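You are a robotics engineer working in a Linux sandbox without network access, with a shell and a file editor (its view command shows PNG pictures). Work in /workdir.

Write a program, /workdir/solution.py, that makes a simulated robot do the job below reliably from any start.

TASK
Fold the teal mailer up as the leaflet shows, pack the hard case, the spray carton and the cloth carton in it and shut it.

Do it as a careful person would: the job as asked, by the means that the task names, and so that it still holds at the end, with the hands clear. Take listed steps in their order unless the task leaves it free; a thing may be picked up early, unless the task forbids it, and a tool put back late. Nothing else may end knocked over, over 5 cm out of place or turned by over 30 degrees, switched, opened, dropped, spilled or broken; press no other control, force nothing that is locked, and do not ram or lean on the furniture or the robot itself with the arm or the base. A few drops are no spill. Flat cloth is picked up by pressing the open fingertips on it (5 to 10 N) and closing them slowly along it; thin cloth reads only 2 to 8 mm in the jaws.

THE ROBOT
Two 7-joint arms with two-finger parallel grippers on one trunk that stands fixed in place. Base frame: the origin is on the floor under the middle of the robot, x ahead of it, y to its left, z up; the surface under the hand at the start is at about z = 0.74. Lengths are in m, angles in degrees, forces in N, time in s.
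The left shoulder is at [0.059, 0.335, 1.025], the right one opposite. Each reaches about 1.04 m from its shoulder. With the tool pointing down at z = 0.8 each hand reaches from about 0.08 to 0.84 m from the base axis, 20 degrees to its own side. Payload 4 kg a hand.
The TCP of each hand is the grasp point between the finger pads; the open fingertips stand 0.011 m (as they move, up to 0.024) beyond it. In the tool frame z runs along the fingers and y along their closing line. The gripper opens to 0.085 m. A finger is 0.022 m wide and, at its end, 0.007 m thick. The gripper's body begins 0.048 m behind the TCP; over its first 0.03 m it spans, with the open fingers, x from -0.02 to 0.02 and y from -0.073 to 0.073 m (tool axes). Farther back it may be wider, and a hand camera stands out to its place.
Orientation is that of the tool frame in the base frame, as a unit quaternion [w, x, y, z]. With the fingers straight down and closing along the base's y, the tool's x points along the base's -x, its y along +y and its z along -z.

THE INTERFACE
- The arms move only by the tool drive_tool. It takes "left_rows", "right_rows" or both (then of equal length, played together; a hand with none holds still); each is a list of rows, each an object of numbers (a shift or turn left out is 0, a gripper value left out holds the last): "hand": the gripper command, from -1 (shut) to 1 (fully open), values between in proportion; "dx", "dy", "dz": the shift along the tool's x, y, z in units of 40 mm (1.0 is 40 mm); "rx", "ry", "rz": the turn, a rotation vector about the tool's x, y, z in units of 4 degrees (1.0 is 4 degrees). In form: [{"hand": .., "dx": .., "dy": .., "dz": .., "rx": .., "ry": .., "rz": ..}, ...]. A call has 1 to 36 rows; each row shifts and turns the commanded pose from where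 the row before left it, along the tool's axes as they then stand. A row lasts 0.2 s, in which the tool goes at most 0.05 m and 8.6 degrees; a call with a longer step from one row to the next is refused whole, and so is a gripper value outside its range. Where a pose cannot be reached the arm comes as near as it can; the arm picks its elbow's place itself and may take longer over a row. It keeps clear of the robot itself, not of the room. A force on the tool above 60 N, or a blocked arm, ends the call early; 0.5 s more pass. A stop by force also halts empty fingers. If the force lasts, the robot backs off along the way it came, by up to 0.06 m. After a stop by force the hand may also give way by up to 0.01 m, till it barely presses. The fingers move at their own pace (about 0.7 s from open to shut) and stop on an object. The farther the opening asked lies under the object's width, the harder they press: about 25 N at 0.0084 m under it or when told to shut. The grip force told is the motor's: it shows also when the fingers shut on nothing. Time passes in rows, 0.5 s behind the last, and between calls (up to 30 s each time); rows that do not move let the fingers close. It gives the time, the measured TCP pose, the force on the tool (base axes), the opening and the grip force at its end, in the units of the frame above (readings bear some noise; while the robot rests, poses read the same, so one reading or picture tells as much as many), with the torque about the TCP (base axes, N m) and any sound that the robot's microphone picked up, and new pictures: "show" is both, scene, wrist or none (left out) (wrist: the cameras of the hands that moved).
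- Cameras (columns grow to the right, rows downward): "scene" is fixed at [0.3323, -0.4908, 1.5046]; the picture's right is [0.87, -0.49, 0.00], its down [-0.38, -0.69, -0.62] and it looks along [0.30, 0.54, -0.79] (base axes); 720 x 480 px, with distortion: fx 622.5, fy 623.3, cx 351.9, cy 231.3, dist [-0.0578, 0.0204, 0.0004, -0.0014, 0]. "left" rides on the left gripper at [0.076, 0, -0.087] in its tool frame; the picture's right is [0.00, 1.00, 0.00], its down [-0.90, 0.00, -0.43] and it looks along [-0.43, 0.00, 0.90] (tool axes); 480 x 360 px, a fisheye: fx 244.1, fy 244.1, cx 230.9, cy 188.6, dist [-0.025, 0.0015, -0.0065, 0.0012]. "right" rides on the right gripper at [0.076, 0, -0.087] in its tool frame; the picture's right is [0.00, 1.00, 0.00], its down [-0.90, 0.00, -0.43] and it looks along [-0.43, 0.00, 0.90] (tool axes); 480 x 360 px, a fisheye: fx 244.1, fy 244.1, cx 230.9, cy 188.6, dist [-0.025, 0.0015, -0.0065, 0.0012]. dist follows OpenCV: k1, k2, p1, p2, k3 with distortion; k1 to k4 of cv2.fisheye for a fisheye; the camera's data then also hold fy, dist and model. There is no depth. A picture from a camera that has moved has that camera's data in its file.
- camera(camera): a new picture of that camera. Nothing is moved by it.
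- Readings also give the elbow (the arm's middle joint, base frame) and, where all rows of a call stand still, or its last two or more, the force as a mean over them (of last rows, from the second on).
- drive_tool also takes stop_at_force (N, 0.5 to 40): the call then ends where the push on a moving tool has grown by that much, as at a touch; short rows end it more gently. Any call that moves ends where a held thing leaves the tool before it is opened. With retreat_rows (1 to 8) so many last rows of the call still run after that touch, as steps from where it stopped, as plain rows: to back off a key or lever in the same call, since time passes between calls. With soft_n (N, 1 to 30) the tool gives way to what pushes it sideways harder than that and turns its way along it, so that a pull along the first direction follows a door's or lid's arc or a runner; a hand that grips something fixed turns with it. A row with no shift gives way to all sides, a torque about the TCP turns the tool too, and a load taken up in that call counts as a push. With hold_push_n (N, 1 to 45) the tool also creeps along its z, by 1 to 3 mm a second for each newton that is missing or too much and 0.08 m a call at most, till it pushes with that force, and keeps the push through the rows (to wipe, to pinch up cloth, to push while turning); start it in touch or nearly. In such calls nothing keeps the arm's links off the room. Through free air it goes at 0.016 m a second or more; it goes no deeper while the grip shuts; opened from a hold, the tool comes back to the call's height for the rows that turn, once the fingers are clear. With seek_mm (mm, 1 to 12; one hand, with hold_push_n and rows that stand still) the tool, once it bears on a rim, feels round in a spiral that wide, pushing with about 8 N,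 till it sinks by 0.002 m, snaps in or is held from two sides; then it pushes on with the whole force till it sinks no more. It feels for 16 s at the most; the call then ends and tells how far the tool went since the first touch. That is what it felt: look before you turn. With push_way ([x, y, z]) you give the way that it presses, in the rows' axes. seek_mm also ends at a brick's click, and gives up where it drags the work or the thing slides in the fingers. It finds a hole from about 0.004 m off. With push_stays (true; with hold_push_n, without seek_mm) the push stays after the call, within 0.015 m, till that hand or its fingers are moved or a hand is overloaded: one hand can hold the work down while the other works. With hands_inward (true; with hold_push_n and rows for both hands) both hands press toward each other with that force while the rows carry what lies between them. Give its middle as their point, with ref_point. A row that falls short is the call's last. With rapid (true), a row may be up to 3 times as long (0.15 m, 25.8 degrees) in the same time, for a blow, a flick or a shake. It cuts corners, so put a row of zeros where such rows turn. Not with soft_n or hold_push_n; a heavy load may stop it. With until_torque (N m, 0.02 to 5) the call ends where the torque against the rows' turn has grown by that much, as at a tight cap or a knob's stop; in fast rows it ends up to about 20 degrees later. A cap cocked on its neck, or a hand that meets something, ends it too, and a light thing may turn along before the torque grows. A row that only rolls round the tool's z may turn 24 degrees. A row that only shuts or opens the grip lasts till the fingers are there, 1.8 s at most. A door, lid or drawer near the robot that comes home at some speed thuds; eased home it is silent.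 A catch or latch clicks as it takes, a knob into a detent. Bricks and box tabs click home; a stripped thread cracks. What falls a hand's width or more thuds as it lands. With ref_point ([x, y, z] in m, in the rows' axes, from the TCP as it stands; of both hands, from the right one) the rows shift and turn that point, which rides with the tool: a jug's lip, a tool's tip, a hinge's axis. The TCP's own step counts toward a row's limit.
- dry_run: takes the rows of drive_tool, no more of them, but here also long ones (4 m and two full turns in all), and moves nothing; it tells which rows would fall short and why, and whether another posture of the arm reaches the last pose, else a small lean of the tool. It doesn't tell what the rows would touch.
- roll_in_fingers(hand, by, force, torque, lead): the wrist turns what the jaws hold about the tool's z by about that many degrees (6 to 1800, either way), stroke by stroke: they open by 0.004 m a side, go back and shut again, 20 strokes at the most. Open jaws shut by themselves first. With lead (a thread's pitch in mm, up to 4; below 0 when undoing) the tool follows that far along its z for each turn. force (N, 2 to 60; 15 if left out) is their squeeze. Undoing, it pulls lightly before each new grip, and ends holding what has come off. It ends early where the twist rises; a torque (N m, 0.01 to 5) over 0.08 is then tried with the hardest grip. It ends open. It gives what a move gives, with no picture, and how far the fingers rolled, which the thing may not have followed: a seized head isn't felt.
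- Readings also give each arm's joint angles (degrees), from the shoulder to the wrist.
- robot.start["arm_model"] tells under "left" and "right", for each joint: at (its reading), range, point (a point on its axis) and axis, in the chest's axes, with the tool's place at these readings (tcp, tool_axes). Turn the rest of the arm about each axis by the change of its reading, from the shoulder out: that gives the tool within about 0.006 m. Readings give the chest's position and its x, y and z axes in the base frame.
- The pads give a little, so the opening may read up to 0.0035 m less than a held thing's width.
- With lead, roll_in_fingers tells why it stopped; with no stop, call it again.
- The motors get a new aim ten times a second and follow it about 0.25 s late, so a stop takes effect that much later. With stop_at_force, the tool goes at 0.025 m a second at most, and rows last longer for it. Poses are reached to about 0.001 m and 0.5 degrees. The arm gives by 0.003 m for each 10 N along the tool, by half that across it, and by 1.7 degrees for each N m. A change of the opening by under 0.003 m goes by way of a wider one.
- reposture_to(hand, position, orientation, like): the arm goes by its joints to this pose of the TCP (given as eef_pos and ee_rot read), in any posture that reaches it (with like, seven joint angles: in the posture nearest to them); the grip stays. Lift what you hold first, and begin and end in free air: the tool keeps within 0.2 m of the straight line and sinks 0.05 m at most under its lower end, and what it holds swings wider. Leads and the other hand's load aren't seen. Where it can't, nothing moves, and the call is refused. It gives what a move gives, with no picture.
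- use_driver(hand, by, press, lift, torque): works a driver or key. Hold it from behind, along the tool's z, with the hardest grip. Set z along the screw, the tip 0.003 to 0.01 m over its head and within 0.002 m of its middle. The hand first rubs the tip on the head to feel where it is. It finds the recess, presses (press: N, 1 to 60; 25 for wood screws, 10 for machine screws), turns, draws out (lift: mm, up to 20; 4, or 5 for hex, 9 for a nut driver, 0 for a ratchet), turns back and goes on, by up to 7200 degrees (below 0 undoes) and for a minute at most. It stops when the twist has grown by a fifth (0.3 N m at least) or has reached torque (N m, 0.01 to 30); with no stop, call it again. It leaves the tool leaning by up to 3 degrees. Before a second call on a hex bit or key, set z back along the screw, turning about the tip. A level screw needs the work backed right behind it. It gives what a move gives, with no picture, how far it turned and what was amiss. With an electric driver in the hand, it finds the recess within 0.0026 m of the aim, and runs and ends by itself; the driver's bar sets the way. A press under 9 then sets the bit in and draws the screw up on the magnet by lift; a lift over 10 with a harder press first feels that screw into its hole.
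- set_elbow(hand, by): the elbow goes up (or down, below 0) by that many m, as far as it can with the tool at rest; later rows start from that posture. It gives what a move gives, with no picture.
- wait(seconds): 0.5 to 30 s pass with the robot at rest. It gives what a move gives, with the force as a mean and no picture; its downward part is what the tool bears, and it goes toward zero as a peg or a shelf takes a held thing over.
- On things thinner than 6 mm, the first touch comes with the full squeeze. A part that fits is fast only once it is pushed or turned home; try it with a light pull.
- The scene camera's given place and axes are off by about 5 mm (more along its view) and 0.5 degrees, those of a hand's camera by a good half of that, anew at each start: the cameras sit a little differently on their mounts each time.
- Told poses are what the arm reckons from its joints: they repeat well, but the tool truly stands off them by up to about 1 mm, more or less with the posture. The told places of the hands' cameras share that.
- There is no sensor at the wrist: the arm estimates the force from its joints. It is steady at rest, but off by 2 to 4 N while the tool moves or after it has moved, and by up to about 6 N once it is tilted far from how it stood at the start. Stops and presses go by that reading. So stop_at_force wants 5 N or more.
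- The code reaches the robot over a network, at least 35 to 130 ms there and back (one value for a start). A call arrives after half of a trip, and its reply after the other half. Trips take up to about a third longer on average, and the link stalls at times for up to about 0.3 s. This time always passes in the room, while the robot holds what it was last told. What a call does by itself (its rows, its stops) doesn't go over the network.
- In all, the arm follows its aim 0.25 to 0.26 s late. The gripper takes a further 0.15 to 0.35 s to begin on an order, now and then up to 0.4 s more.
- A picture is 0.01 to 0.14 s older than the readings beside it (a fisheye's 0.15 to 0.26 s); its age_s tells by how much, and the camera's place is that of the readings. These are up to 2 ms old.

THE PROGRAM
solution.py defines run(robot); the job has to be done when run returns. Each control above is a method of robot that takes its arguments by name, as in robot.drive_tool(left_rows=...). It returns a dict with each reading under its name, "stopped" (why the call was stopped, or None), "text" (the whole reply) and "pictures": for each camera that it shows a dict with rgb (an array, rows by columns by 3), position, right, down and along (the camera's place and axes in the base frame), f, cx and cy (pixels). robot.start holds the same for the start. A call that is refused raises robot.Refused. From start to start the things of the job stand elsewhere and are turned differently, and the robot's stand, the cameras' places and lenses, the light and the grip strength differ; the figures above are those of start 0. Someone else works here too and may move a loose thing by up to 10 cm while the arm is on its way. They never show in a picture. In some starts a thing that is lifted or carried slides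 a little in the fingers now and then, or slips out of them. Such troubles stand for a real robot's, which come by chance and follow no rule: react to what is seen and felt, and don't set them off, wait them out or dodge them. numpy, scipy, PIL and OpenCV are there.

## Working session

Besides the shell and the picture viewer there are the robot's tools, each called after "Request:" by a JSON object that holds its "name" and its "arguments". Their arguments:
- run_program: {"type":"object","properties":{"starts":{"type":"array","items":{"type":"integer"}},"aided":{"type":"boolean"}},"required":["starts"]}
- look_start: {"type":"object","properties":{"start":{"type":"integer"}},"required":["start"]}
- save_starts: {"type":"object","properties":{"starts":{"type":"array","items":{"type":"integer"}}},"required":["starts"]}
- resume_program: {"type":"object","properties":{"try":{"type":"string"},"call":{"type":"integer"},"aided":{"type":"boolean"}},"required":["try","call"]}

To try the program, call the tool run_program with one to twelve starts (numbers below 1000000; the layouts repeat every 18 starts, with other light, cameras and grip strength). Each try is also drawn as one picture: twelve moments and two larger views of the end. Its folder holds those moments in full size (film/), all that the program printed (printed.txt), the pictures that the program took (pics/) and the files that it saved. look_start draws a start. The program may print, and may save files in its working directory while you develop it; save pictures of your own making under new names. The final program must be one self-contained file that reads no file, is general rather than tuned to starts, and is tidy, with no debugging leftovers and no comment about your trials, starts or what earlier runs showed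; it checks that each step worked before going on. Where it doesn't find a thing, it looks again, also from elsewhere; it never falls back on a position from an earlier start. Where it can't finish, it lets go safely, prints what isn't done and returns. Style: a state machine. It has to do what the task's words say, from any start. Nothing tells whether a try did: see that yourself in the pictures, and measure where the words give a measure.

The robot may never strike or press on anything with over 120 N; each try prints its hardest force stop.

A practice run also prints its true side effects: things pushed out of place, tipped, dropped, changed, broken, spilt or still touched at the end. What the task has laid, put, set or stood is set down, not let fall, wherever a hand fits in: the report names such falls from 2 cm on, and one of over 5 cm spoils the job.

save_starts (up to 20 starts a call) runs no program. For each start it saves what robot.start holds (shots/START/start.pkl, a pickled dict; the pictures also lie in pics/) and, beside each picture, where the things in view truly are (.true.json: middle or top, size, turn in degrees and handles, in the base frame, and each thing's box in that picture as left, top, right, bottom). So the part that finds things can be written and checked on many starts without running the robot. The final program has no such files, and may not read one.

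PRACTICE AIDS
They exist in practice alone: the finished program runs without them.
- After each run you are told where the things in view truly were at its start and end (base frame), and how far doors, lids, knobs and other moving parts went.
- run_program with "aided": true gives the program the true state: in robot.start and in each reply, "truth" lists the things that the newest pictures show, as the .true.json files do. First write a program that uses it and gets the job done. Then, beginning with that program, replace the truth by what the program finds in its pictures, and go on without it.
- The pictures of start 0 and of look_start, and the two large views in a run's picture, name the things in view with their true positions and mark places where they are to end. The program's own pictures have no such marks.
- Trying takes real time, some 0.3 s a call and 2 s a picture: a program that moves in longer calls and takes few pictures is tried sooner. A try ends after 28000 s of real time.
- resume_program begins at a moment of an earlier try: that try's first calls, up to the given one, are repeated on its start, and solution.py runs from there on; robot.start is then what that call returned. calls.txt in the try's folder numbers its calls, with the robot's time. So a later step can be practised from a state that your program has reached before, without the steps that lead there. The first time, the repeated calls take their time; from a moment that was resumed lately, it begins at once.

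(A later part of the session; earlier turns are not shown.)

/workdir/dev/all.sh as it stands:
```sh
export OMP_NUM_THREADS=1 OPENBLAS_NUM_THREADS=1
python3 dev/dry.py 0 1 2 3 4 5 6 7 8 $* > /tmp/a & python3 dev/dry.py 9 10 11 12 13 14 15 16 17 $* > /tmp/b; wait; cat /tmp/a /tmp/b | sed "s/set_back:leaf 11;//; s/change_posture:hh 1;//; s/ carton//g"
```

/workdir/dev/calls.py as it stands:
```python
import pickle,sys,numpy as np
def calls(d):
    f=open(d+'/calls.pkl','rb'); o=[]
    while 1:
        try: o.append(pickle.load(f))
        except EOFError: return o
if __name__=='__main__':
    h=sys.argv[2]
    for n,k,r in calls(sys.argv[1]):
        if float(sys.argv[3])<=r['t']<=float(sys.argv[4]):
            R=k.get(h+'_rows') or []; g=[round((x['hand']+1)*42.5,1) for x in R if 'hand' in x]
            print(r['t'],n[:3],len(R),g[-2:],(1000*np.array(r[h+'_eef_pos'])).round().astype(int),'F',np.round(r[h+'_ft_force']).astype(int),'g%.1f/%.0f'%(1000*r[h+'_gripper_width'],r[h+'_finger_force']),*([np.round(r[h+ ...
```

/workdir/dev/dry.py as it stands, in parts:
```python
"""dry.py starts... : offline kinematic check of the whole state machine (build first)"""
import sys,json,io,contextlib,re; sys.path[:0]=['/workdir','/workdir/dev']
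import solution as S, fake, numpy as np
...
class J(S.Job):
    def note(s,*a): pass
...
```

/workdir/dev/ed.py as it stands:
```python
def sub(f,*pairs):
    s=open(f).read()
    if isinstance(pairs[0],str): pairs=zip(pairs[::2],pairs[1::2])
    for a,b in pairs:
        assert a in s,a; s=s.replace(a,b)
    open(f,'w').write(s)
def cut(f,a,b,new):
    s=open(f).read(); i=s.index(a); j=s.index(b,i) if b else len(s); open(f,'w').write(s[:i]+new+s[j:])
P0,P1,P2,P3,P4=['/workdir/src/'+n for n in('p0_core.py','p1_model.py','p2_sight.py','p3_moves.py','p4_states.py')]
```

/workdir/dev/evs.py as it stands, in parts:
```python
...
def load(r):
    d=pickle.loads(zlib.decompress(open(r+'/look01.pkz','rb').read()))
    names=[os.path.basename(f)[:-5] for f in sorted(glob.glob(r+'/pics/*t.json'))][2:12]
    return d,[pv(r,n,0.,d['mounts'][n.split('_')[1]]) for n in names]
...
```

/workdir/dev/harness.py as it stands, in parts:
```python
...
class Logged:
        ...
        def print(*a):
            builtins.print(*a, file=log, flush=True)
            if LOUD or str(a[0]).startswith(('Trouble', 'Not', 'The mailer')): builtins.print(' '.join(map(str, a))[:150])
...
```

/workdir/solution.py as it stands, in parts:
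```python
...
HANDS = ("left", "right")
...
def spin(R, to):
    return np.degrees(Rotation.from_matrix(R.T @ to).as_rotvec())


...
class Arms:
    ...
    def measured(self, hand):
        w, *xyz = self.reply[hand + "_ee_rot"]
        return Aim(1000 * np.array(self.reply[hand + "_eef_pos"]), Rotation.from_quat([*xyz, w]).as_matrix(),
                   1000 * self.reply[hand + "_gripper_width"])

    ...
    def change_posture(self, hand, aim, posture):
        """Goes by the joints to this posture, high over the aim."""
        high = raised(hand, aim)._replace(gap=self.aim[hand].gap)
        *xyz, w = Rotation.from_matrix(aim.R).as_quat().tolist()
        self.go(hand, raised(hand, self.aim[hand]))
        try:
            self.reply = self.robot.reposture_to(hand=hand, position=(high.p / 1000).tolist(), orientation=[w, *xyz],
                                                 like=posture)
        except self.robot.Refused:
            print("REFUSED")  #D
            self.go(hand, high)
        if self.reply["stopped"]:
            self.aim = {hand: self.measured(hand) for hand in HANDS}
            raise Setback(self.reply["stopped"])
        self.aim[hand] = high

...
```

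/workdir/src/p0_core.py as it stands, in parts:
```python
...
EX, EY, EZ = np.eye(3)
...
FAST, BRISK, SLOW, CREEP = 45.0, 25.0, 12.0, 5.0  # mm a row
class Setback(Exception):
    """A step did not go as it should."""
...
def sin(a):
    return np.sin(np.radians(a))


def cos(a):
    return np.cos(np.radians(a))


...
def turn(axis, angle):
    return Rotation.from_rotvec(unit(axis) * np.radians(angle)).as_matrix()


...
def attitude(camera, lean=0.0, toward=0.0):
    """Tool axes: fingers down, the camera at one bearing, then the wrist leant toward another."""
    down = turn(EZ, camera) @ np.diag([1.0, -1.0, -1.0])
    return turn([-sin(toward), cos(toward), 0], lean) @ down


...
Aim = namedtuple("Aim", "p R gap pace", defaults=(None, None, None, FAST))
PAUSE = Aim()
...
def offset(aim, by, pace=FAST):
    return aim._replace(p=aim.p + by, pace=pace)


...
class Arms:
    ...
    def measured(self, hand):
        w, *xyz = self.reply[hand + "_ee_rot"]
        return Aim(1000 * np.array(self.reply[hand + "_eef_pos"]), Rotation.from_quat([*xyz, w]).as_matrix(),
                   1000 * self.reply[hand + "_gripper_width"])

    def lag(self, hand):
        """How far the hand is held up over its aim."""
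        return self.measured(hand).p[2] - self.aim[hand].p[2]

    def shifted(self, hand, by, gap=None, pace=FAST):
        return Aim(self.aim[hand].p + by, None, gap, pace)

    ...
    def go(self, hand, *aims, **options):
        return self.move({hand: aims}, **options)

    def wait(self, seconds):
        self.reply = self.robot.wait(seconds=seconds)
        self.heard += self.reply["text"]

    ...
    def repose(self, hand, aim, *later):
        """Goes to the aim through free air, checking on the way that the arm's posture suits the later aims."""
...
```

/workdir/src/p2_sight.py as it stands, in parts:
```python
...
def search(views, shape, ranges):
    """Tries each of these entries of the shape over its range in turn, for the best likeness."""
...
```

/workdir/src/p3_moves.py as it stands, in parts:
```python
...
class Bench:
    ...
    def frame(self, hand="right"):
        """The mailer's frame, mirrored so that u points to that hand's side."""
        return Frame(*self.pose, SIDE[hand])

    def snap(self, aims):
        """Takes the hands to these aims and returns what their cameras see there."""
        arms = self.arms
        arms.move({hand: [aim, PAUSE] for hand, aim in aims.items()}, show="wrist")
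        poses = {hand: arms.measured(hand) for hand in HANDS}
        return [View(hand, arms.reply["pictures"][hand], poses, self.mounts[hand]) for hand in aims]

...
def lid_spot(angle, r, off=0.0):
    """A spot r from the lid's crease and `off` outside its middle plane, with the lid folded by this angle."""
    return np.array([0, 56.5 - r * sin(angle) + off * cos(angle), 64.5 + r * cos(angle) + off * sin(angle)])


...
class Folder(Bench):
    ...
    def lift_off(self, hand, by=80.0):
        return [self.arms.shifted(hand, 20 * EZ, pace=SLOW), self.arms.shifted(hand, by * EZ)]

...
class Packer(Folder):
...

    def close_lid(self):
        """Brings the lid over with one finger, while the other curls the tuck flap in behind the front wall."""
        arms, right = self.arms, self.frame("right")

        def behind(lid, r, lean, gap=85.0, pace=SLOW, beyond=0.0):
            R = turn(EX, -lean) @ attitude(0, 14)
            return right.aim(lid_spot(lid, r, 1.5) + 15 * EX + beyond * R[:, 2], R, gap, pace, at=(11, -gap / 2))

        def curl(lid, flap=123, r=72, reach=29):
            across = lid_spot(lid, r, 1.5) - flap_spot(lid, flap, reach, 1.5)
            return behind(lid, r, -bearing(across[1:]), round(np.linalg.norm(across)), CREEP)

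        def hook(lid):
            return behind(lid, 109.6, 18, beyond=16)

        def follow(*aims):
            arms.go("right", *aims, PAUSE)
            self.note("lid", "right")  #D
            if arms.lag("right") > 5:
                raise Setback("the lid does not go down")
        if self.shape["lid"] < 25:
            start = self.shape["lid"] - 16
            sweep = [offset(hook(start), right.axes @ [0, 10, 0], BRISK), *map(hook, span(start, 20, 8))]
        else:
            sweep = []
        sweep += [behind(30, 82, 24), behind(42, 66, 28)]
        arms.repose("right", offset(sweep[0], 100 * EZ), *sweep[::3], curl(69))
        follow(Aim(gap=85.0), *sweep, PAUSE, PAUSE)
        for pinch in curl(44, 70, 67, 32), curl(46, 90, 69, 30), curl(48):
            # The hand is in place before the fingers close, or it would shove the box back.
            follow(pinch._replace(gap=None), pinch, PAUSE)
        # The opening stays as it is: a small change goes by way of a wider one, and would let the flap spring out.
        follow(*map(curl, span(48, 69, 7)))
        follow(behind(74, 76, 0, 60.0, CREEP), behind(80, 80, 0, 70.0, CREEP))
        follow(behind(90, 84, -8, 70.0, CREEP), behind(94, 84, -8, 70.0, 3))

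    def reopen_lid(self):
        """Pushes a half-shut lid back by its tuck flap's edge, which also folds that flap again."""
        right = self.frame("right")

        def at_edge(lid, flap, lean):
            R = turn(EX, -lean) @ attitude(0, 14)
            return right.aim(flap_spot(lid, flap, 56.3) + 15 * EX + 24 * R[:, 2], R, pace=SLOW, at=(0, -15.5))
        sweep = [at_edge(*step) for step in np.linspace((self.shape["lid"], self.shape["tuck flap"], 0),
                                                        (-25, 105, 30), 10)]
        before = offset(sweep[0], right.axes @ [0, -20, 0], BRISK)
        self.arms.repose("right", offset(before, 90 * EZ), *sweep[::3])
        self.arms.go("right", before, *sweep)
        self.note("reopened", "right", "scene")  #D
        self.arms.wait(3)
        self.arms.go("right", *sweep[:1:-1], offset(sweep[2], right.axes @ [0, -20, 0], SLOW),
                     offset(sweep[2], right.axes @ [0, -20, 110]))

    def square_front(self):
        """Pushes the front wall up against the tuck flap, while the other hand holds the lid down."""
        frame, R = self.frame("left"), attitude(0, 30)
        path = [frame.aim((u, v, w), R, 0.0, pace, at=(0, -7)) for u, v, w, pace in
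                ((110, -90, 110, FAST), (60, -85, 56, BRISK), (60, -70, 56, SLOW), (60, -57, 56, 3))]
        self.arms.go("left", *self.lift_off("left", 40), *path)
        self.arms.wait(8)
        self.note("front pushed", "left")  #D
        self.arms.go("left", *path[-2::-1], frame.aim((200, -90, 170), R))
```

View /tmp/m.png

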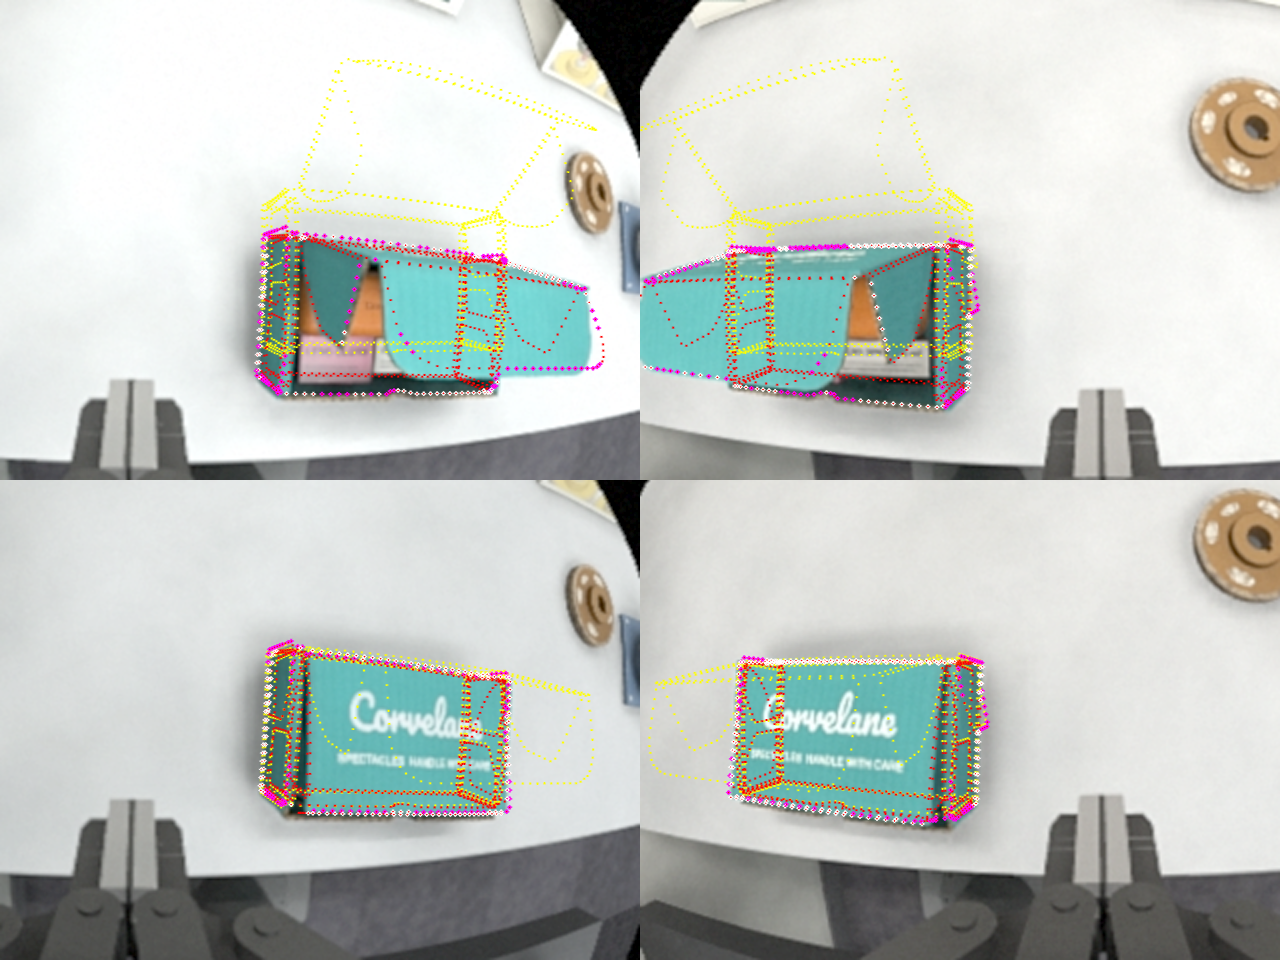

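```bash
cd /workdir && for s in 22 28 35 44 50 49 34 37; do echo -n "$s: "; grep -A22 -m1 "shutting" runs/070_start$s/log.txt | sed 's/.*L e\(\[[-0-9,]*\]\).*/\1/; s/^==.*/==/; s/^look.*/K/; s/^Tro.*/T/; s/^  [a-z].*/-/; s/^The.*//' | tr '\n' ' '; echo; done; grep "^look" runs/070_start44/log.txt | tail -14 | head -9 | cut -c1-80; python3 dev/calls.py runs/070_start44 left 905 940 q | cut -c1-100;  python3 dev/calls.py runs/070_start44 right 945 972 q | cut -c1-130; python3 - <<'E'
import pickle
f=open('/workdir/runs/070_start44/calls.pkl','rb')
while 1:
    n,k,x=pickle.load(f)
    if 950<x['t']<962: print(x['t'],[l for l in x['text'].split('\n') if not l.startswith(('left_','right_','t:','chest'))][:4])
    if x['t']>962: break
E
```

```text
22: == [1,0,9] [1,1,9] [1,1,9] [1,1,9] [1,1,9] [1,1,9] [1,1,9] [0,-2,0] K  
28: == [2,0,9] [2,-1,9] [2,-1,9] [2,-1,9] [2,0,9] [2,0,9] [2,0,9] T [2,0,9] K == [1,-1,9] K == [1,0,9] [1,1,9] [1,1,9] [1,1,9] [1,1,9] [1,1,9] [1,1,9] - 
35: == [2,0,10] [2,0,9] [2,0,9] [1,0,9] [1,0,9] [1,0,9] [1,0,9] - K  
44: == [1,0,9] [0,0,9] [0,0,9] [1,0,9] T [1,0,9] K == [1,1,9] [1,1,9] [1,1,9] [1,1,9] [1,1,9] [1,1,9] [1,1,9] T [1,1,9] K == repose right None 15 True close_lid [0,1,9] [0,1,9] 
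50: == [2,1,9] [2,1,9] T [2,1,9] K == [2,0,10] [0,1,9] [0,1,9] [1,1,10] [1,1,10] [1,1,10] [1,1,10] [0,-3,0] K  
49: == [1,0,8] [1,0,8] T [1,0,8] K == [1,0,8] [1,0,8] [1,0,8] [2,-1,8] [2,-1,8] [1,0,8] [1,0,8] T [1,0,8] K == [1,0,8] K == repose right 0.5 19 True close_lid [1,1,8] 
34: == [1,0,9] [1,0,9] [1,0,9] [1,0,9] [1,1,9] [1,1,9] [1,1,9] K  
37: == [2,0,9] [2,0,9] [2,0,9] [2,0,9] [2,0,9] [2,0,9] T [2,0,9] K == [1,0,9] K == [1,0,9] [1,0,9] [1,0,9] [1,0,9] [1,0,9] [1,0,9] [1,0,9] K  
look16 t667 q0.73 LLW95
look17 t691 q0.81 x456 y-18
look18 t724 q0.76 L1 RLW90 x458
look19 t759 q0.57 FW91 BW85 L-28 TF56 x456 y-15
look21 t802 q0.58 
look23 t828 q0.64 FW89
look26 t865 q0.59 FW91
look29 t903 q0.59 
look32 t950 q0.68 BW92 L8 TF68 x424 yaw-92
908.7 dri 6 [] [430 172 965] F [ 0 -1  1] g0.0/33 [ 25  13   8 109 -11  52 -56] 295  
910.5 dri 6 [] [451 155 907] F [-2 -1  0] g0.0/33 [ 16  24  12 111 -40  51 -67] 289  
913.4 dri 11 [] [451 102 824] F [-5 -1 17] g0.0/31 [ 17  34   5 114 -51  37 -60] 266  
916.2 dri 0 [] [451 102 824] F [-5 -1 17] g0.0/30 [ 17  34   5 114 -51  37 -60] 266  
918.4 dri 0 [] [451 102 824] F [-5 -1 17] g0.0/30 [ 17  34   5 114 -51  37 -60] 266  
925.1 dri 0 [] [451 103 824] F [-4 -1 17] g0.0/31 [ 17  34   5 114 -51  37 -60] 266  
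927.8 dri 0 [] [451 104 824] F [-2 -1  0] g0.0/33 [ 17  34   5 114 -51  37 -59] 267  stopped in row 
928.6 dri 1 [] [451 104 824] F [-6  1 16] g0.0/31 [ 17  34   5 114 -51  37 -59] 267  
931.3 dri 0 [] [451 104 824] F [-6  2 17] g0.0/31 [ 17  34   5 114 -51  37 -59] 267  
932.5 dri 0 [] [451 104 824] F [-1 -2 -1] g0.0/33 [ 17  34   5 114 -51  37 -59] 267  stopped in row 
934.1 dri 4 [] [451 104 825] F [-2  1  1] g0.0/31 [ 16  34   4 114 -51  37 -58] 270  stopped in row 
935.6 dri 4 [] [451 104 824] F [-5  3 20] g0.0/31 [ 16  34   4 115 -51  36 -59] 268  
939.8 dri 8 [15.0] [ 452  104 1009] F [ 0  0 -2] g14.8/0 [ 24  17  14 100 -32  63 -86] 285  
947.9 dri 13 [0.0] [ 246 -156 1011] F [ 0  0 -1] g0.0/32 [ 35 -14 -25 128  16  55 -68] -394  
950.4 dri 5 [] [ 408 -219 1018] F [ 0 -1  0] g0.0/32 [ 25  -1   1 116  11  49 -30] -338  
956.6 dri 0 [] [ 408 -219 1018] F [-1  0  0] g0.0/32 [ 25  -1   0 116  11  49 -30] -339  
958.4 dri 0 [] [ 408 -219 1018] F [ 0 -2  1] g0.0/32 [ 25  -1   0 116  11  49 -30] -339  
961.3 dri 0 [] [ 407 -218 1018] F [-1  0  0] g0.0/32 [ 25  -1   0 116  11  49 -30] -339  
964.1 dri 7 [85.0] [ 436 -119 1017] F [0 0 0] g85.0/0 [ 30  21   2  86  -1  77 -75] -258  
966.2 dri 7 [] [ 465  -18 1015] F [ 1 -1  0] g85.0/0 [  29   36    7   66  -24   91 -114] -214  
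970.9 dri 20 [] [401 -21 881] F [1 2 4] g86.2/1 [  28   43    5   84  -29   76 -107] -199  
950.4 ["left joints allow a turn about the tool's z of: [210.0, -140.0]", "right joints allow a turn about the tool's z of: [140.0, -200.0]"]
956.6 ["left joints allow a turn about the tool's z of: [310.0, -120.0]"]
958.4 ["left joints allow a turn about the tool's z of: [350.0, -110.0]"]
961.3 ["left joints allow a turn about the tool's z of: [350.0, -130.0]"]
```

```bash
cd /workdir && cat > /tmp/st.py <<'E'
import sys,pickle,glob,re
for r in sys.argv[1:]:
    m=re.search(r'== t(\d+) shutting',open(r+'/log.txt').read()); f=open(r+'/calls.pkl','rb'); o=[]; g=0
    try:
        while m:
            n,k,x=pickle.load(f); rows=k.get('right_rows',[]); g=([42.5*(a['hand']+1) for a in rows if 'hand' in a] or [g])[-1]
            if x['t']>int(m[1]) and rows and 20<g<80 and len(o)<16:
                s=re.search(r'row (\d+)',x['stopped'] or ''); o.append('%.0f>%.0f/%.0f'%(g,1000*x['right_gripper_width'],x['right_finger_force'])+('!%s:%d'%(s[1],len(rows)) if s else ''))
    except EOFError: pass
    print(r[5:].replace('start',''),' '.join(o))
E
python3 /tmp/st.py runs/070_* runs/06[6-9]_* runs/062_start21 runs/064_start47
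```

```text
070_22 63>64/2!4:5 63>64/2 53>55/3 35>54/1!2:5 35>37/5 35>37/4 70>71/2 70>71/3 70>70/0
070_28 63>64/1!5:5 63>64/2 53>53/4 35>57/2!2:5 35>37/6 35>37/4 70>71/2 70>73/7 63>63/0!4:5 63>64/1 53>54/3 35>54/2!2:5 35>36/4!3:4 35>36/5 35>36/4 70>71/2
070_34 63>66/1!5:5 63>62/2 53>53/3!4:5 53>55/0 35>38/5 35>36/5 70>70/2 70>70/2 70>70/0
070_35 63>64/3 53>64/2!2:5 53>55/4 35>54/3!2:5 35>38/6 35>38/5 70>71/2 70>72/2 70>70/0
070_37 63>64/2!4:5 63>64/2 53>53/4 35>57/1!2:5 35>36/5 35>36/4 70>73/12 63>64/0!4:5 63>64/1 53>54/3 35>57/2!2:5 35>37/5 35>37/5 70>70/3 70>71/2 70>70/0
070_44 63>63/1!5:5 63>63/2 53>53/4 35>57/1!2:5 35>52/41!2:4 35>52/41 67>68/0 63>64/2 53>52/2 35>57/2!2:5 35>35/6 35>35/5 70>71/2 70>73/9 63>63/0 53>53/0
070_49 63>74/18 63>74/16 53>55/3 35>55/4!2:5 35>53/1!1:4 35>36/3 35>37/4 70>72/2 70>74/6 63>64/1 53>52/2 35>57/2!2:5 35>37/4 35>37/4 70>71/1 70>71/1
070_50 63>73/24 63>64/1!5:5 63>64/2 53>54/4 35>57/2!2:5 35>38/5!2:4 35>37/6 35>37/4 70>71/2 70>71/3 70>70/0
066_32 39>40/3!8:11 39>39/1 39>43/11 58>58/0 39>40/2!9:11 39>39/2 39>43/13 58>59/0 58>59/0 39>40/2 39>42/9
067_32 63>62/2 53>53/2 39>56/1!2:5 39>41/4 39>44/13 58>58/0 63>64/1 53>53/2 39>40/4 39>39/4 70>71/2 70>71/2 70>70/0
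068_32 63>62/0!4:5 63>65/0 53>54/3 35>54/2!2:5 35>30/8 35>37/3!8:10 35>36/3 70>70/1 70>70/1 70>70/0
069_32 63>64/2 53>53/3 35>57/2!2:5 35>37/4 35>37/4 70>71/2 70>71/2 70>70/0
062_21 41>41/1!10:12 41>41/2 41>42/5 70>71/2 70>71/2 70>70/0
064_47 41>41/1!10:12 41>41/2 41>43/4 70>72/2 70>72/2 70>71/0
```

```bash
cd /workdir && cat > dev/drift.py <<'E'
"""drift between my aim and the measured pose at calls with pictures (free hands)"""
import sys,pickle,re; sys.path[:0]=['/workdir']
from solution import *
def meas(x,h): w,*v=x[h+'_ee_rot']; return 1000*np.array(x[h+'_eef_pos']),Rotation.from_quat([*v,w]).as_matrix()
for r in sys.argv[1:]:
    f=open(r+'/calls.pkl','rb'); A={}; D=[]
    try:
        while 1:
            n,k,x=pickle.load(f)
            if n=='reposture_to': w,*v=k['orientation']; A[k['hand']]=1000*np.array(k['position']),Rotation.from_quat([*v,w]).as_matrix()
            for h in HANDS:
                if x['stopped']: A[h]=meas(x,h)
                elif h in A and h+'_rows' in k:
                    p,R=A[h]
                    for a in k[h+'_rows']: p=p+R@[40*a[c] for c in('dx','dy','dz')]; R=R@Rotation.from_rotvec(np.radians([4*a[c] for c in('rx','ry','rz')])).as_matrix()
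                    A[h]=p,R
                    if 'show' in k: m=meas(x,h); D.append((np.linalg.norm(m[0]-p),np.linalg.norm(spin(R,m[1])),x['t']))
    except EOFError: pass
    D=np.array(D); print(r[5:].replace('start',''),'med',np.median(D,0)[:2].round(1),'max',D.max(0)[:2].round(1),'t',D[D[:,0]>2,2][:6].astype(int))
E
python3 dev/drift.py runs/070_* runs/064_*
```

```text
070_22 med [0.6 0.2] max [2.6 0.4] t [875]
070_28 med [0.7 0.2] max [2.3 0.4] t [881 915]
070_34 med [0.7 0.2] max [1.8 0.5] t []
070_35 med [1.  0.3] max [2.9 0.5] t [141 141 293 314 360 525]
070_37 med [0.7 0.3] max [1.9 0.5] t []
070_44 med [0.6 0.2] max [4.9 2.1] t [ 98 102 114 950 997]
070_49 med [0.6 0.2] max [2.5 0.5] t [ 974 1038 1040]
070_50 med [0.7 0.2] max [2.3 0.4] t [96]
064_26 med [0.6 0.2] max [3.4 0.8] t [ 95 205 209 233]
064_31 med [0.7 0.2] max [1.9 0.5] t []
064_32 med [0.6 0.2] max [1.9 0.4] t []
064_33 med [0.7 0.2] max [2.  0.4] t []
064_38 med [0.7 0.2] max [1.5 0.5] t []
064_41 med [0.5 0.2] max [1.6 0.4] t []
064_47 med [0.6 0.2] max [2.8 0.4] t [934 936]
064_52 med [0.7 0.2] max [2.1 0.4] t [975]
```

```bash
cd /workdir && cat > /tmp/e.py <<'E'
import sys; sys.path.insert(0,'/workdir/dev')
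from ed import *
cut(P3,'    def close_lid(self):','    def reopen_lid(self):','''    def close_lid(self):
        """Brings the lid over with one finger, while the other curls the tuck flap in behind the front wall."""
        arms, right = self.arms, self.frame("right")
        fork = 42.0  # the arm alone does the curling, since moving fingers do not keep springy card steady

        def behind(lid, r, lean, gap=85.0, pace=SLOW, beyond=0.0):
            R = turn(EX, -lean) @ attitude(0, 14)
            return right.aim(lid_spot(lid, r, 1.5) + 10 * EX + beyond * R[:, 2], R, gap, pace, at=(11, -gap / 2))

        def curl(lid, flap, reach):
            slant = np.degrees(np.arcsin(reach * sin(flap) / fork))
            return behind(lid, 111.6 + reach * cos(flap) - fork * cos(slant), 90 - lid - slant, fork, CREEP)

        def follow(*aims):
            arms.go("right", *aims, PAUSE)
            self.note("lid", "right")  #D
            if arms.lag("right") > 5:
                raise Setback("the lid does not go down")
        sweep = [behind(30, 86, 24), behind(40, 86, 34)]
        if self.shape["lid"] < 25:
            hooks = [behind(lid, 109.6, 18, beyond=16) for lid in np.linspace(self.shape["lid"] - 16, 20, 9)]
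            sweep[:0] = offset(hooks[0], right.axes @ [0, 10, 0], BRISK), *hooks
        arms.repose("right", offset(sweep[0], 100 * EZ), *sweep[1::2], curl(68, 118, 28))
        follow(Aim(gap=85.0), *sweep, behind(40, 88, 34, 63.0), PAUSE, PAUSE, behind(40, 92, 34, fork), PAUSE, PAUSE)
        follow(curl(42, 50, 31), curl(44, 70, 33), curl(46, 90, 34), curl(47, 105, 34), curl(48, 120, 33))
        follow(curl(58, 120, 31), curl(68, 118, 28))
        follow(behind(78, 74, 2, fork, CREEP), behind(83, 82, 8, fork, CREEP))
        follow(behind(90, 84, -8, 70.0, CREEP), behind(94, 84, -8, 70.0, 3))

''')
sub(P0,'''    def shifted(self, hand, by''','''    def resync(self, hand):
        """Takes a free hand's pose for its aim, if a stop under load has left the two apart."""
        aim, pose = self.aim[hand], self.measured(hand)
        if np.linalg.norm(pose.p - aim.p) > 3.5 or np.linalg.norm(spin(aim.R, pose.R)) > 1:
            self.aim[hand] = pose._replace(gap=aim.gap)

    def shifted(self, hand, by''')
sub(P3,'''        poses = {hand: arms.measured(hand) for hand in HANDS}
''','''        for hand in aims:
            arms.resync(hand)
        poses = {hand: arms.measured(hand) for hand in HANDS}
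''')
E
python3 /tmp/e.py; export OMP_NUM_THREADS=1; python3 build.py help; python3 dev/dry.py 0 5 9 | cut -c1-200; for s in 44 50 49 37 28; do t=$(grep -m1 -o "t[0-9]* shutting" runs/070_start$s/log.txt); echo $s $t $(awk -v t=${t//[^0-9]/} '$2>t-0.6 && $2<t+0.6' runs/070_start$s/calls.txt) $(grep -B6 -m1 shutting runs/070_start$s/log.txt | grep -o "^look[0-9]*"); done
```

```text
0 300 0 t953 set_back:leaf 11;
5 400 0 t860 
9 350 100 t907 change_posture:hh 1; pick:wall 11; snap:wall 11;
44 t903 shutting 301 903.2 s drive_tool look29
50 t804 shutting 273 803.7 s drive_tool look29
49 t855 shutting 298 855.4 s drive_tool look30
37 t846 shutting 295 846.4 s drive_tool look31
28 t833 shutting 286 833.2 s drive_tool look29
```

```bash
cd /workdir && python3 build.py help first=99 resume=runs/070_start50/look29.pkz loud 'x=j.look();j.note=lambda *a:0;j.steady("left");j.fine();j.close_lid()'
```

```text
(no output)
```

Request:
{"name": "resume_program", "arguments": {"try": "070_start50", "call": 273, "aided": true}}

```text
start 50: the program ran to its end; ended at 852 s after 51 calls; force stops 0; side effects: mo box lid is still touched; mo box left side is still touched; mo box left roll is still touched; picture: runs/071_start50/film.png
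truly, at the start (base frame, m): teal mailer middle [0.525, 0.166, 0.741], turned -78.0 degrees; hard case middle [0.482, 0.447, 0.757], turned 176.0 degrees; teal mailer inside top [0.529, 0.167, 0.743], turned -78.0 degrees; spray carton middle [0.42, -0.156, 0.751], turned -73.0 degrees; cloth carton middle [0.614, -0.134, 0.749], turned -151.0 degrees; teal mailer left outer wall middle [0.497, 0.298, 0.741], turned to -0.0 degrees (shut 90.0, open 0.0); teal mailer left front ear middle [0.415, 0.271, 0.741], turned to -0.0 degrees (shut 90.0, open 0.0); teal mailer left wall top middle [0.49, 0.332, 0.741], turned to 0.0 degrees (shut 90.0, open 0.0); teal mailer left inner wall middle [0.483, 0.366, 0.741], turned to 0.0 degrees (shut 90.0, open 0.0); teal mailer left back ear middle [0.584, 0.306, 0.741], turned to 0.0 degrees (shut 90.0, open 0.0); teal mailer front wall middle [0.439, 0.148, 0.741], turned to 0.0 degrees (shut 90.0, open 0.0); teal mailer right front ear middle [0.465, 0.026, 0.741], turned to -0.0 degrees (shut 90.0, open 0.0); teal mailer right inner wall middle [0.566, -0.034, 0.741], turned to 0.0 degrees (shut 90.0, open 0.0); teal mailer back wall middle [0.611, 0.184, 0.741], turned to -0.0 degrees (shut 90.0, open 0.0); teal mailer right wall top middle [0.559, 0.0, 0.741], turned to 0.0 degrees (shut 90.0, open 0.0); teal mailer right outer wall middle [0.552, 0.034, 0.741], turned to -0.0 degrees (shut 90.0, open 0.0)
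truly, at the end (base frame, m): teal mailer middle [0.459, 0.0, 0.741], turned -90.0 degrees; hard case middle [0.488, -0.002, 0.76], turned 90.0 degrees; teal mailer inside top [0.463, 0.0, 0.743], turned -90.0 degrees; spray carton middle [0.439, -0.038, 0.754], turned -90.0 degrees; cloth carton middle [0.438, 0.044, 0.752], turned 89.0 degrees; teal mailer left wall top middle [0.46, 0.099, 0.805], turned to 87.9 degrees (shut 90.0, open 0.0); teal mailer front wall middle [0.4, 0.001, 0.773], turned to 84.1 degrees (shut 90.0, open 0.0); teal mailer tuck flap middle [0.405, 0.001, 0.772], turned to 88.3 degrees (shut 90.0, open 0.0); teal mailer left lid wing middle [0.461, 0.091, 0.779], turned to 92.6 degrees (shut 90.0, open 0.0); teal mailer left outer wall middle [0.46, 0.103, 0.773], turned to 90.4 degrees (shut 90.0, open 0.0); teal mailer left inner wall middle [0.46, 0.096, 0.774], turned to 91.4 degrees (shut 90.0, open 0.0); teal mailer left front ear middle [0.426, 0.1, 0.774], turned to 90.0 degrees (shut 90.0, open 0.0); teal mailer lid middle [0.46, 0.0, 0.802], turned to 91.2 degrees (shut 90.0, open 0.0); teal mailer right front ear middle [0.424, -0.1, 0.774], turned to 89.5 degrees (shut 90.0, open 0.0); teal mailer right lid wing middle [0.46, -0.091, 0.779], turned to 92.9 degrees (shut 90.0, open 0.0); teal mailer right wall top middle [0.459, -0.1, 0.805], turned to 89.5 degrees (shut 90.0, open 0.0)
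truly, parts that move: teal mailer left outer wall turns from 90 (shut) to 0 (open) degrees: -0 at the start, -1.9 to 90.4 on the way, 90.4 at the end; teal mailer left front ear turns from 90 (shut) to 0 (open) degrees: -0 at the start, -0 to 151.6 on the way, 90 at the end; teal mailer left wall top turns from 90 (shut) to 0 (open) degrees: 0 at the start, -0.7 to 99.4 on the way, 87.9 at the end; teal mailer left inner wall turns from 90 (shut) to 0 (open) degrees: 0 at the start, 0 to 100.9 on the way, 91.4 at the end; teal mailer left back ear turns from 90 (shut) to 0 (open) degrees: 0 at the start, -76.9 to 154.6 on the way, 90 at the end; teal mailer front wall turns from 90 (shut) to 0 (open) degrees: 0 at the start, -3.1 to 89.8 on the way, 84.1 at the end; teal mailer right front ear turns from 90 (shut) to 0 (open) degrees: -0 at the start, -3 to 151.3 on the way, 89.5 at the end; teal mailer right inner wall turns from 90 (shut) to 0 (open) degrees: 0 at the start, 0 to 99.5 on the way, 89.8 at the end
look1 t808 q0.74 LLW93 RLW93 LWT88 RWT90 LFE90 RFE90 LOW90 ROW90 LIW91 RIW90 TF65 x460 yaw-90 | err LLW+4 LFE+5 y-1.6
L16 F65 FW88 edge-27.0,180 g85>85 e1,-1 x-0.7
L23 F65 FW88 edge-43.3,168 g85>85 e1,0 x-0.7
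L27 F64 FW88 edge-50.7,161 g85>85 e1,-0 x-0.7
L37 F64 FW88 edge-66.3,140 g85>85 e1,1 x-0.7
L38 F64 FW88 edge-66.6,140 g63>64 e1,-1 x-0.7
L38 F64 FW88 edge-67.2,139 g42>42 e1,-1 x-0.7
L40 F64 FW88 edge-69.3,135 g42>42 e1,-0 x-0.7
L42 F74 FW88 edge-68.3,122 g42>42 e1,0 x-0.7
L44 F93 FW88 edge-59.6,102 g42>42 e1,0 x-0.7
L46 F106 FW88 edge-49.6,92 g42>42 e-0,-0 x-0.7
L45 F119 FW88 edge-38.0,87 g42>43 e-1,1 x-0.7
L54 F121 FW88 edge-38.1,73 g42>44 e0,1 x-0.7
L63 F121 FW88 edge-39.0,59 g42>44 e2,2 x-0.7
L72 F102 FW88 edge-55.2,42 g42>45 e5,2 x-0.7
L82 F96 FW84 edge-55.8,24 g42>42 e0,1 x-1.7
L89 F91 FW84 edge-54.2,10 g70>71 e-0,0 x-1.7
L92 F88 FW84 edge-53.6,4 g70>71 e-1,1 x-1.7
The mailer is folded, packed and shut.
```

```bash
cd /workdir; python3 build.py first=19 resume=runs/070_start44/look29.pkz loud 'x=j.look()'
```

```text
(no output)
```

Request:
{"name": "resume_program", "arguments": {"try": "070_start44", "call": 301, "aided": true}}

```text
start 44: the program ran to its end; ended at 971 s after 26 calls; force stops 0; side effects: none; picture: runs/072_start44/film.png
truly, at the start (base frame, m): teal mailer middle [0.54, 0.03, 0.741], turned 85.0 degrees; hard case middle [0.524, 0.355, 0.757], turned -43.0 degrees; teal mailer inside top [0.536, 0.03, 0.743], turned 85.0 degrees; spray carton middle [0.367, -0.225, 0.751], turned -17.0 degrees; cloth carton middle [0.38, -0.148, 0.749], turned 149.0 degrees; teal mailer right inner wall middle [0.558, 0.233, 0.741], turned to 0.0 degrees (shut 90.0, open 0.0); teal mailer right wall top middle [0.555, 0.199, 0.741], turned to 0.0 degrees (shut 90.0, open 0.0); teal mailer right back ear middle [0.465, 0.162, 0.741], turned to 0.0 degrees (shut 90.0, open 0.0); teal mailer right outer wall middle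 [0.552, 0.164, 0.741], turned to -0.0 degrees (shut 90.0, open 0.0); hand nut middle [0.523, -0.49, 0.878], turned -90.0 degrees; teal mailer right lid wing middle [0.376, 0.16, 0.741], turned to 0.0 degrees (shut 90.0, open 0.0); clamp flange middle [0.523, -0.49, 0.859], turned -90.0 degrees; teal mailer left inner wall middle [0.523, -0.173, 0.741], turned to 0.0 degrees (shut 90.0, open 0.0); teal mailer right front ear middle [0.637, 0.147, 0.741], turned to -0.0 degrees (shut 90.0, open 0.0); new wheel middle [0.523, -0.49, 0.84], turned -90.0 degrees; teal mailer left wall top middle [0.526, -0.139, 0.741], turned to 0.0 degrees (shut 90.0, open 0.0)
truly, at the end (base frame, m): teal mailer right wall top middle [0.457, -0.118, 0.805], turned to 87.6 degrees (shut 90.0, open 0.0); teal mailer left wall top middle [0.47, 0.082, 0.805], turned to 89.9 degrees (shut 90.0, open 0.0); teal mailer right front ear middle [0.422, -0.116, 0.774], turned to 89.5 degrees (shut 90.0, open 0.0); teal mailer right lid wing middle [0.458, -0.11, 0.779], turned to 90.4 degrees (shut 90.0, open 0.0); teal mailer right outer wall middle [0.456, -0.122, 0.773], turned to 89.6 degrees (shut 90.0, open 0.0); teal mailer right inner wall middle [0.457, -0.115, 0.774], turned to 91.7 degrees (shut 90.0, open 0.0); teal mailer left lid wing middle [0.471, 0.073, 0.779], turned to 91.6 degrees (shut 90.0, open 0.0); teal mailer left outer wall middle [0.471, 0.085, 0.773], turned to 89.6 degrees (shut 90.0, open 0.0); teal mailer left inner wall middle [0.47, 0.078, 0.774], turned to 89.4 degrees (shut 90.0, open 0.0); teal mailer lid middle [0.464, -0.018, 0.802], turned to 91.2 degrees (shut 90.0, open 0.0); teal mailer front wall middle [0.404, -0.014, 0.773], turned to 84.8 degrees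 (shut 90.0, open 0.0); teal mailer tuck flap middle [0.41, -0.015, 0.772], turned to 88.3 degrees (shut 90.0, open 0.0); hand nut middle [0.523, -0.49, 0.878], turned -90.0 degrees; clamp flange middle [0.523, -0.49, 0.859], turned -90.0 degrees; teal mailer back wall middle [0.519, -0.022, 0.773], turned to 91.2 degrees (shut 90.0, open 0.0); worn wheel middle [0.578, -0.345, 0.754], turned -50.0 degrees
truly, parts that move: teal mailer right inner wall turns from 90 (shut) to 0 (open) degrees: 0 at the start, 0 to 99.2 on the way, 91.7 at the end; teal mailer right wall top turns from 90 (shut) to 0 (open) degrees: 0 at the start, 0 to 99.2 on the way, 87.6 at the end; teal mailer right back ear turns from 90 (shut) to 0 (open) degrees: 0 at the start, -77.3 to 151.9 on the way, 89.5 at the end; teal mailer right outer wall turns from 90 (shut) to 0 (open) degrees: -0 at the start, -0 to 90.4 on the way, 89.6 at the end; teal mailer right lid wing turns from 90 (shut) to 0 (open) degrees: 0 at the start, 0 to 152.7 on the way, 90.4 at the end; teal mailer left inner wall turns from 90 (shut) to 0 (open) degrees: 0 at the start, 0 to 98.8 on the way, 89.4 at the end; teal mailer right front ear turns from 90 (shut) to 0 (open) degrees: -0 at the start, -2.3 to 152.8 on the way, 89.5 at the end; teal mailer left wall top turns from 90 (shut) to 0 (open) degrees: 0 at the start, -0.6 to 98.6 on the way, 89.9 at the end
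look1 t908 q0.59 LLW92 RLW90 LWT90 RWT88 LFE90 RFE90 LOW90 ROW90 LIW89 RIW92 TF65 x457 y-16 yaw-90 | err LFE+5 RFE+4 TF-6
== t908 shutting the lid
  lid L e[1,0,9] g0.0 L37 LBE90 FW89
  lid L e[1,0,9] g0.0 R e[1,4,2] g33.9 TF133 L44
  lid L e[1,0,9] g0.0 R e[2,4,2] g44.1 TF121 L60
  lid L e[1,0,9] g0.0 L80 TF96 FW84
  lid L e[1,0,9] g0.0 TF88 L91
  front pushed x463 y-18 yaw-94
look2 t971 q0.57 RBE90 | err RFE+4 LFE+5 RBE-11
The mailer is folded, packed and shut.
```

```bash
cd /workdir && python3 - <<'E'
import sys; sys.path.insert(0,'/workdir/dev')
from ed import *
sub(P3,'''        self.arms.go("left", *self.lift_off("left", 40), *path)
        self.arms.wait(8)
''','''        self.arms.go("right", self.arms.shifted("right", frame.axes @ [0, -3, -6], pace=3))
        self.arms.go("left", *self.lift_off("left", 40), *path)
        self.arms.wait(4)
''')
E
python3 build.py help; sh dev/all.sh | cut -c1-120; python3 build.py tries=9
```

```text
0 300 0 t950 
1 250 0 t909 
2 300 0 t892    clearance 27 ;
3 350 50 t898 
4 300 0 t896 
5 400 0 t857 
6 400 0 t845 
7 300 0 t894    clearance 22 ;
8 300 0 t932 
9 350 100 t904  pick:wall 11; snap:wall 11;
10 250 0 t905 
11 350 50 t858    clearance 27 ;
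12 400 0 t845 
13 300 0 t919    clearance 27 ;
14 350 50 t883 
15 400 0 t850 
16 300 0 t957 
17 350 50 t934 
```

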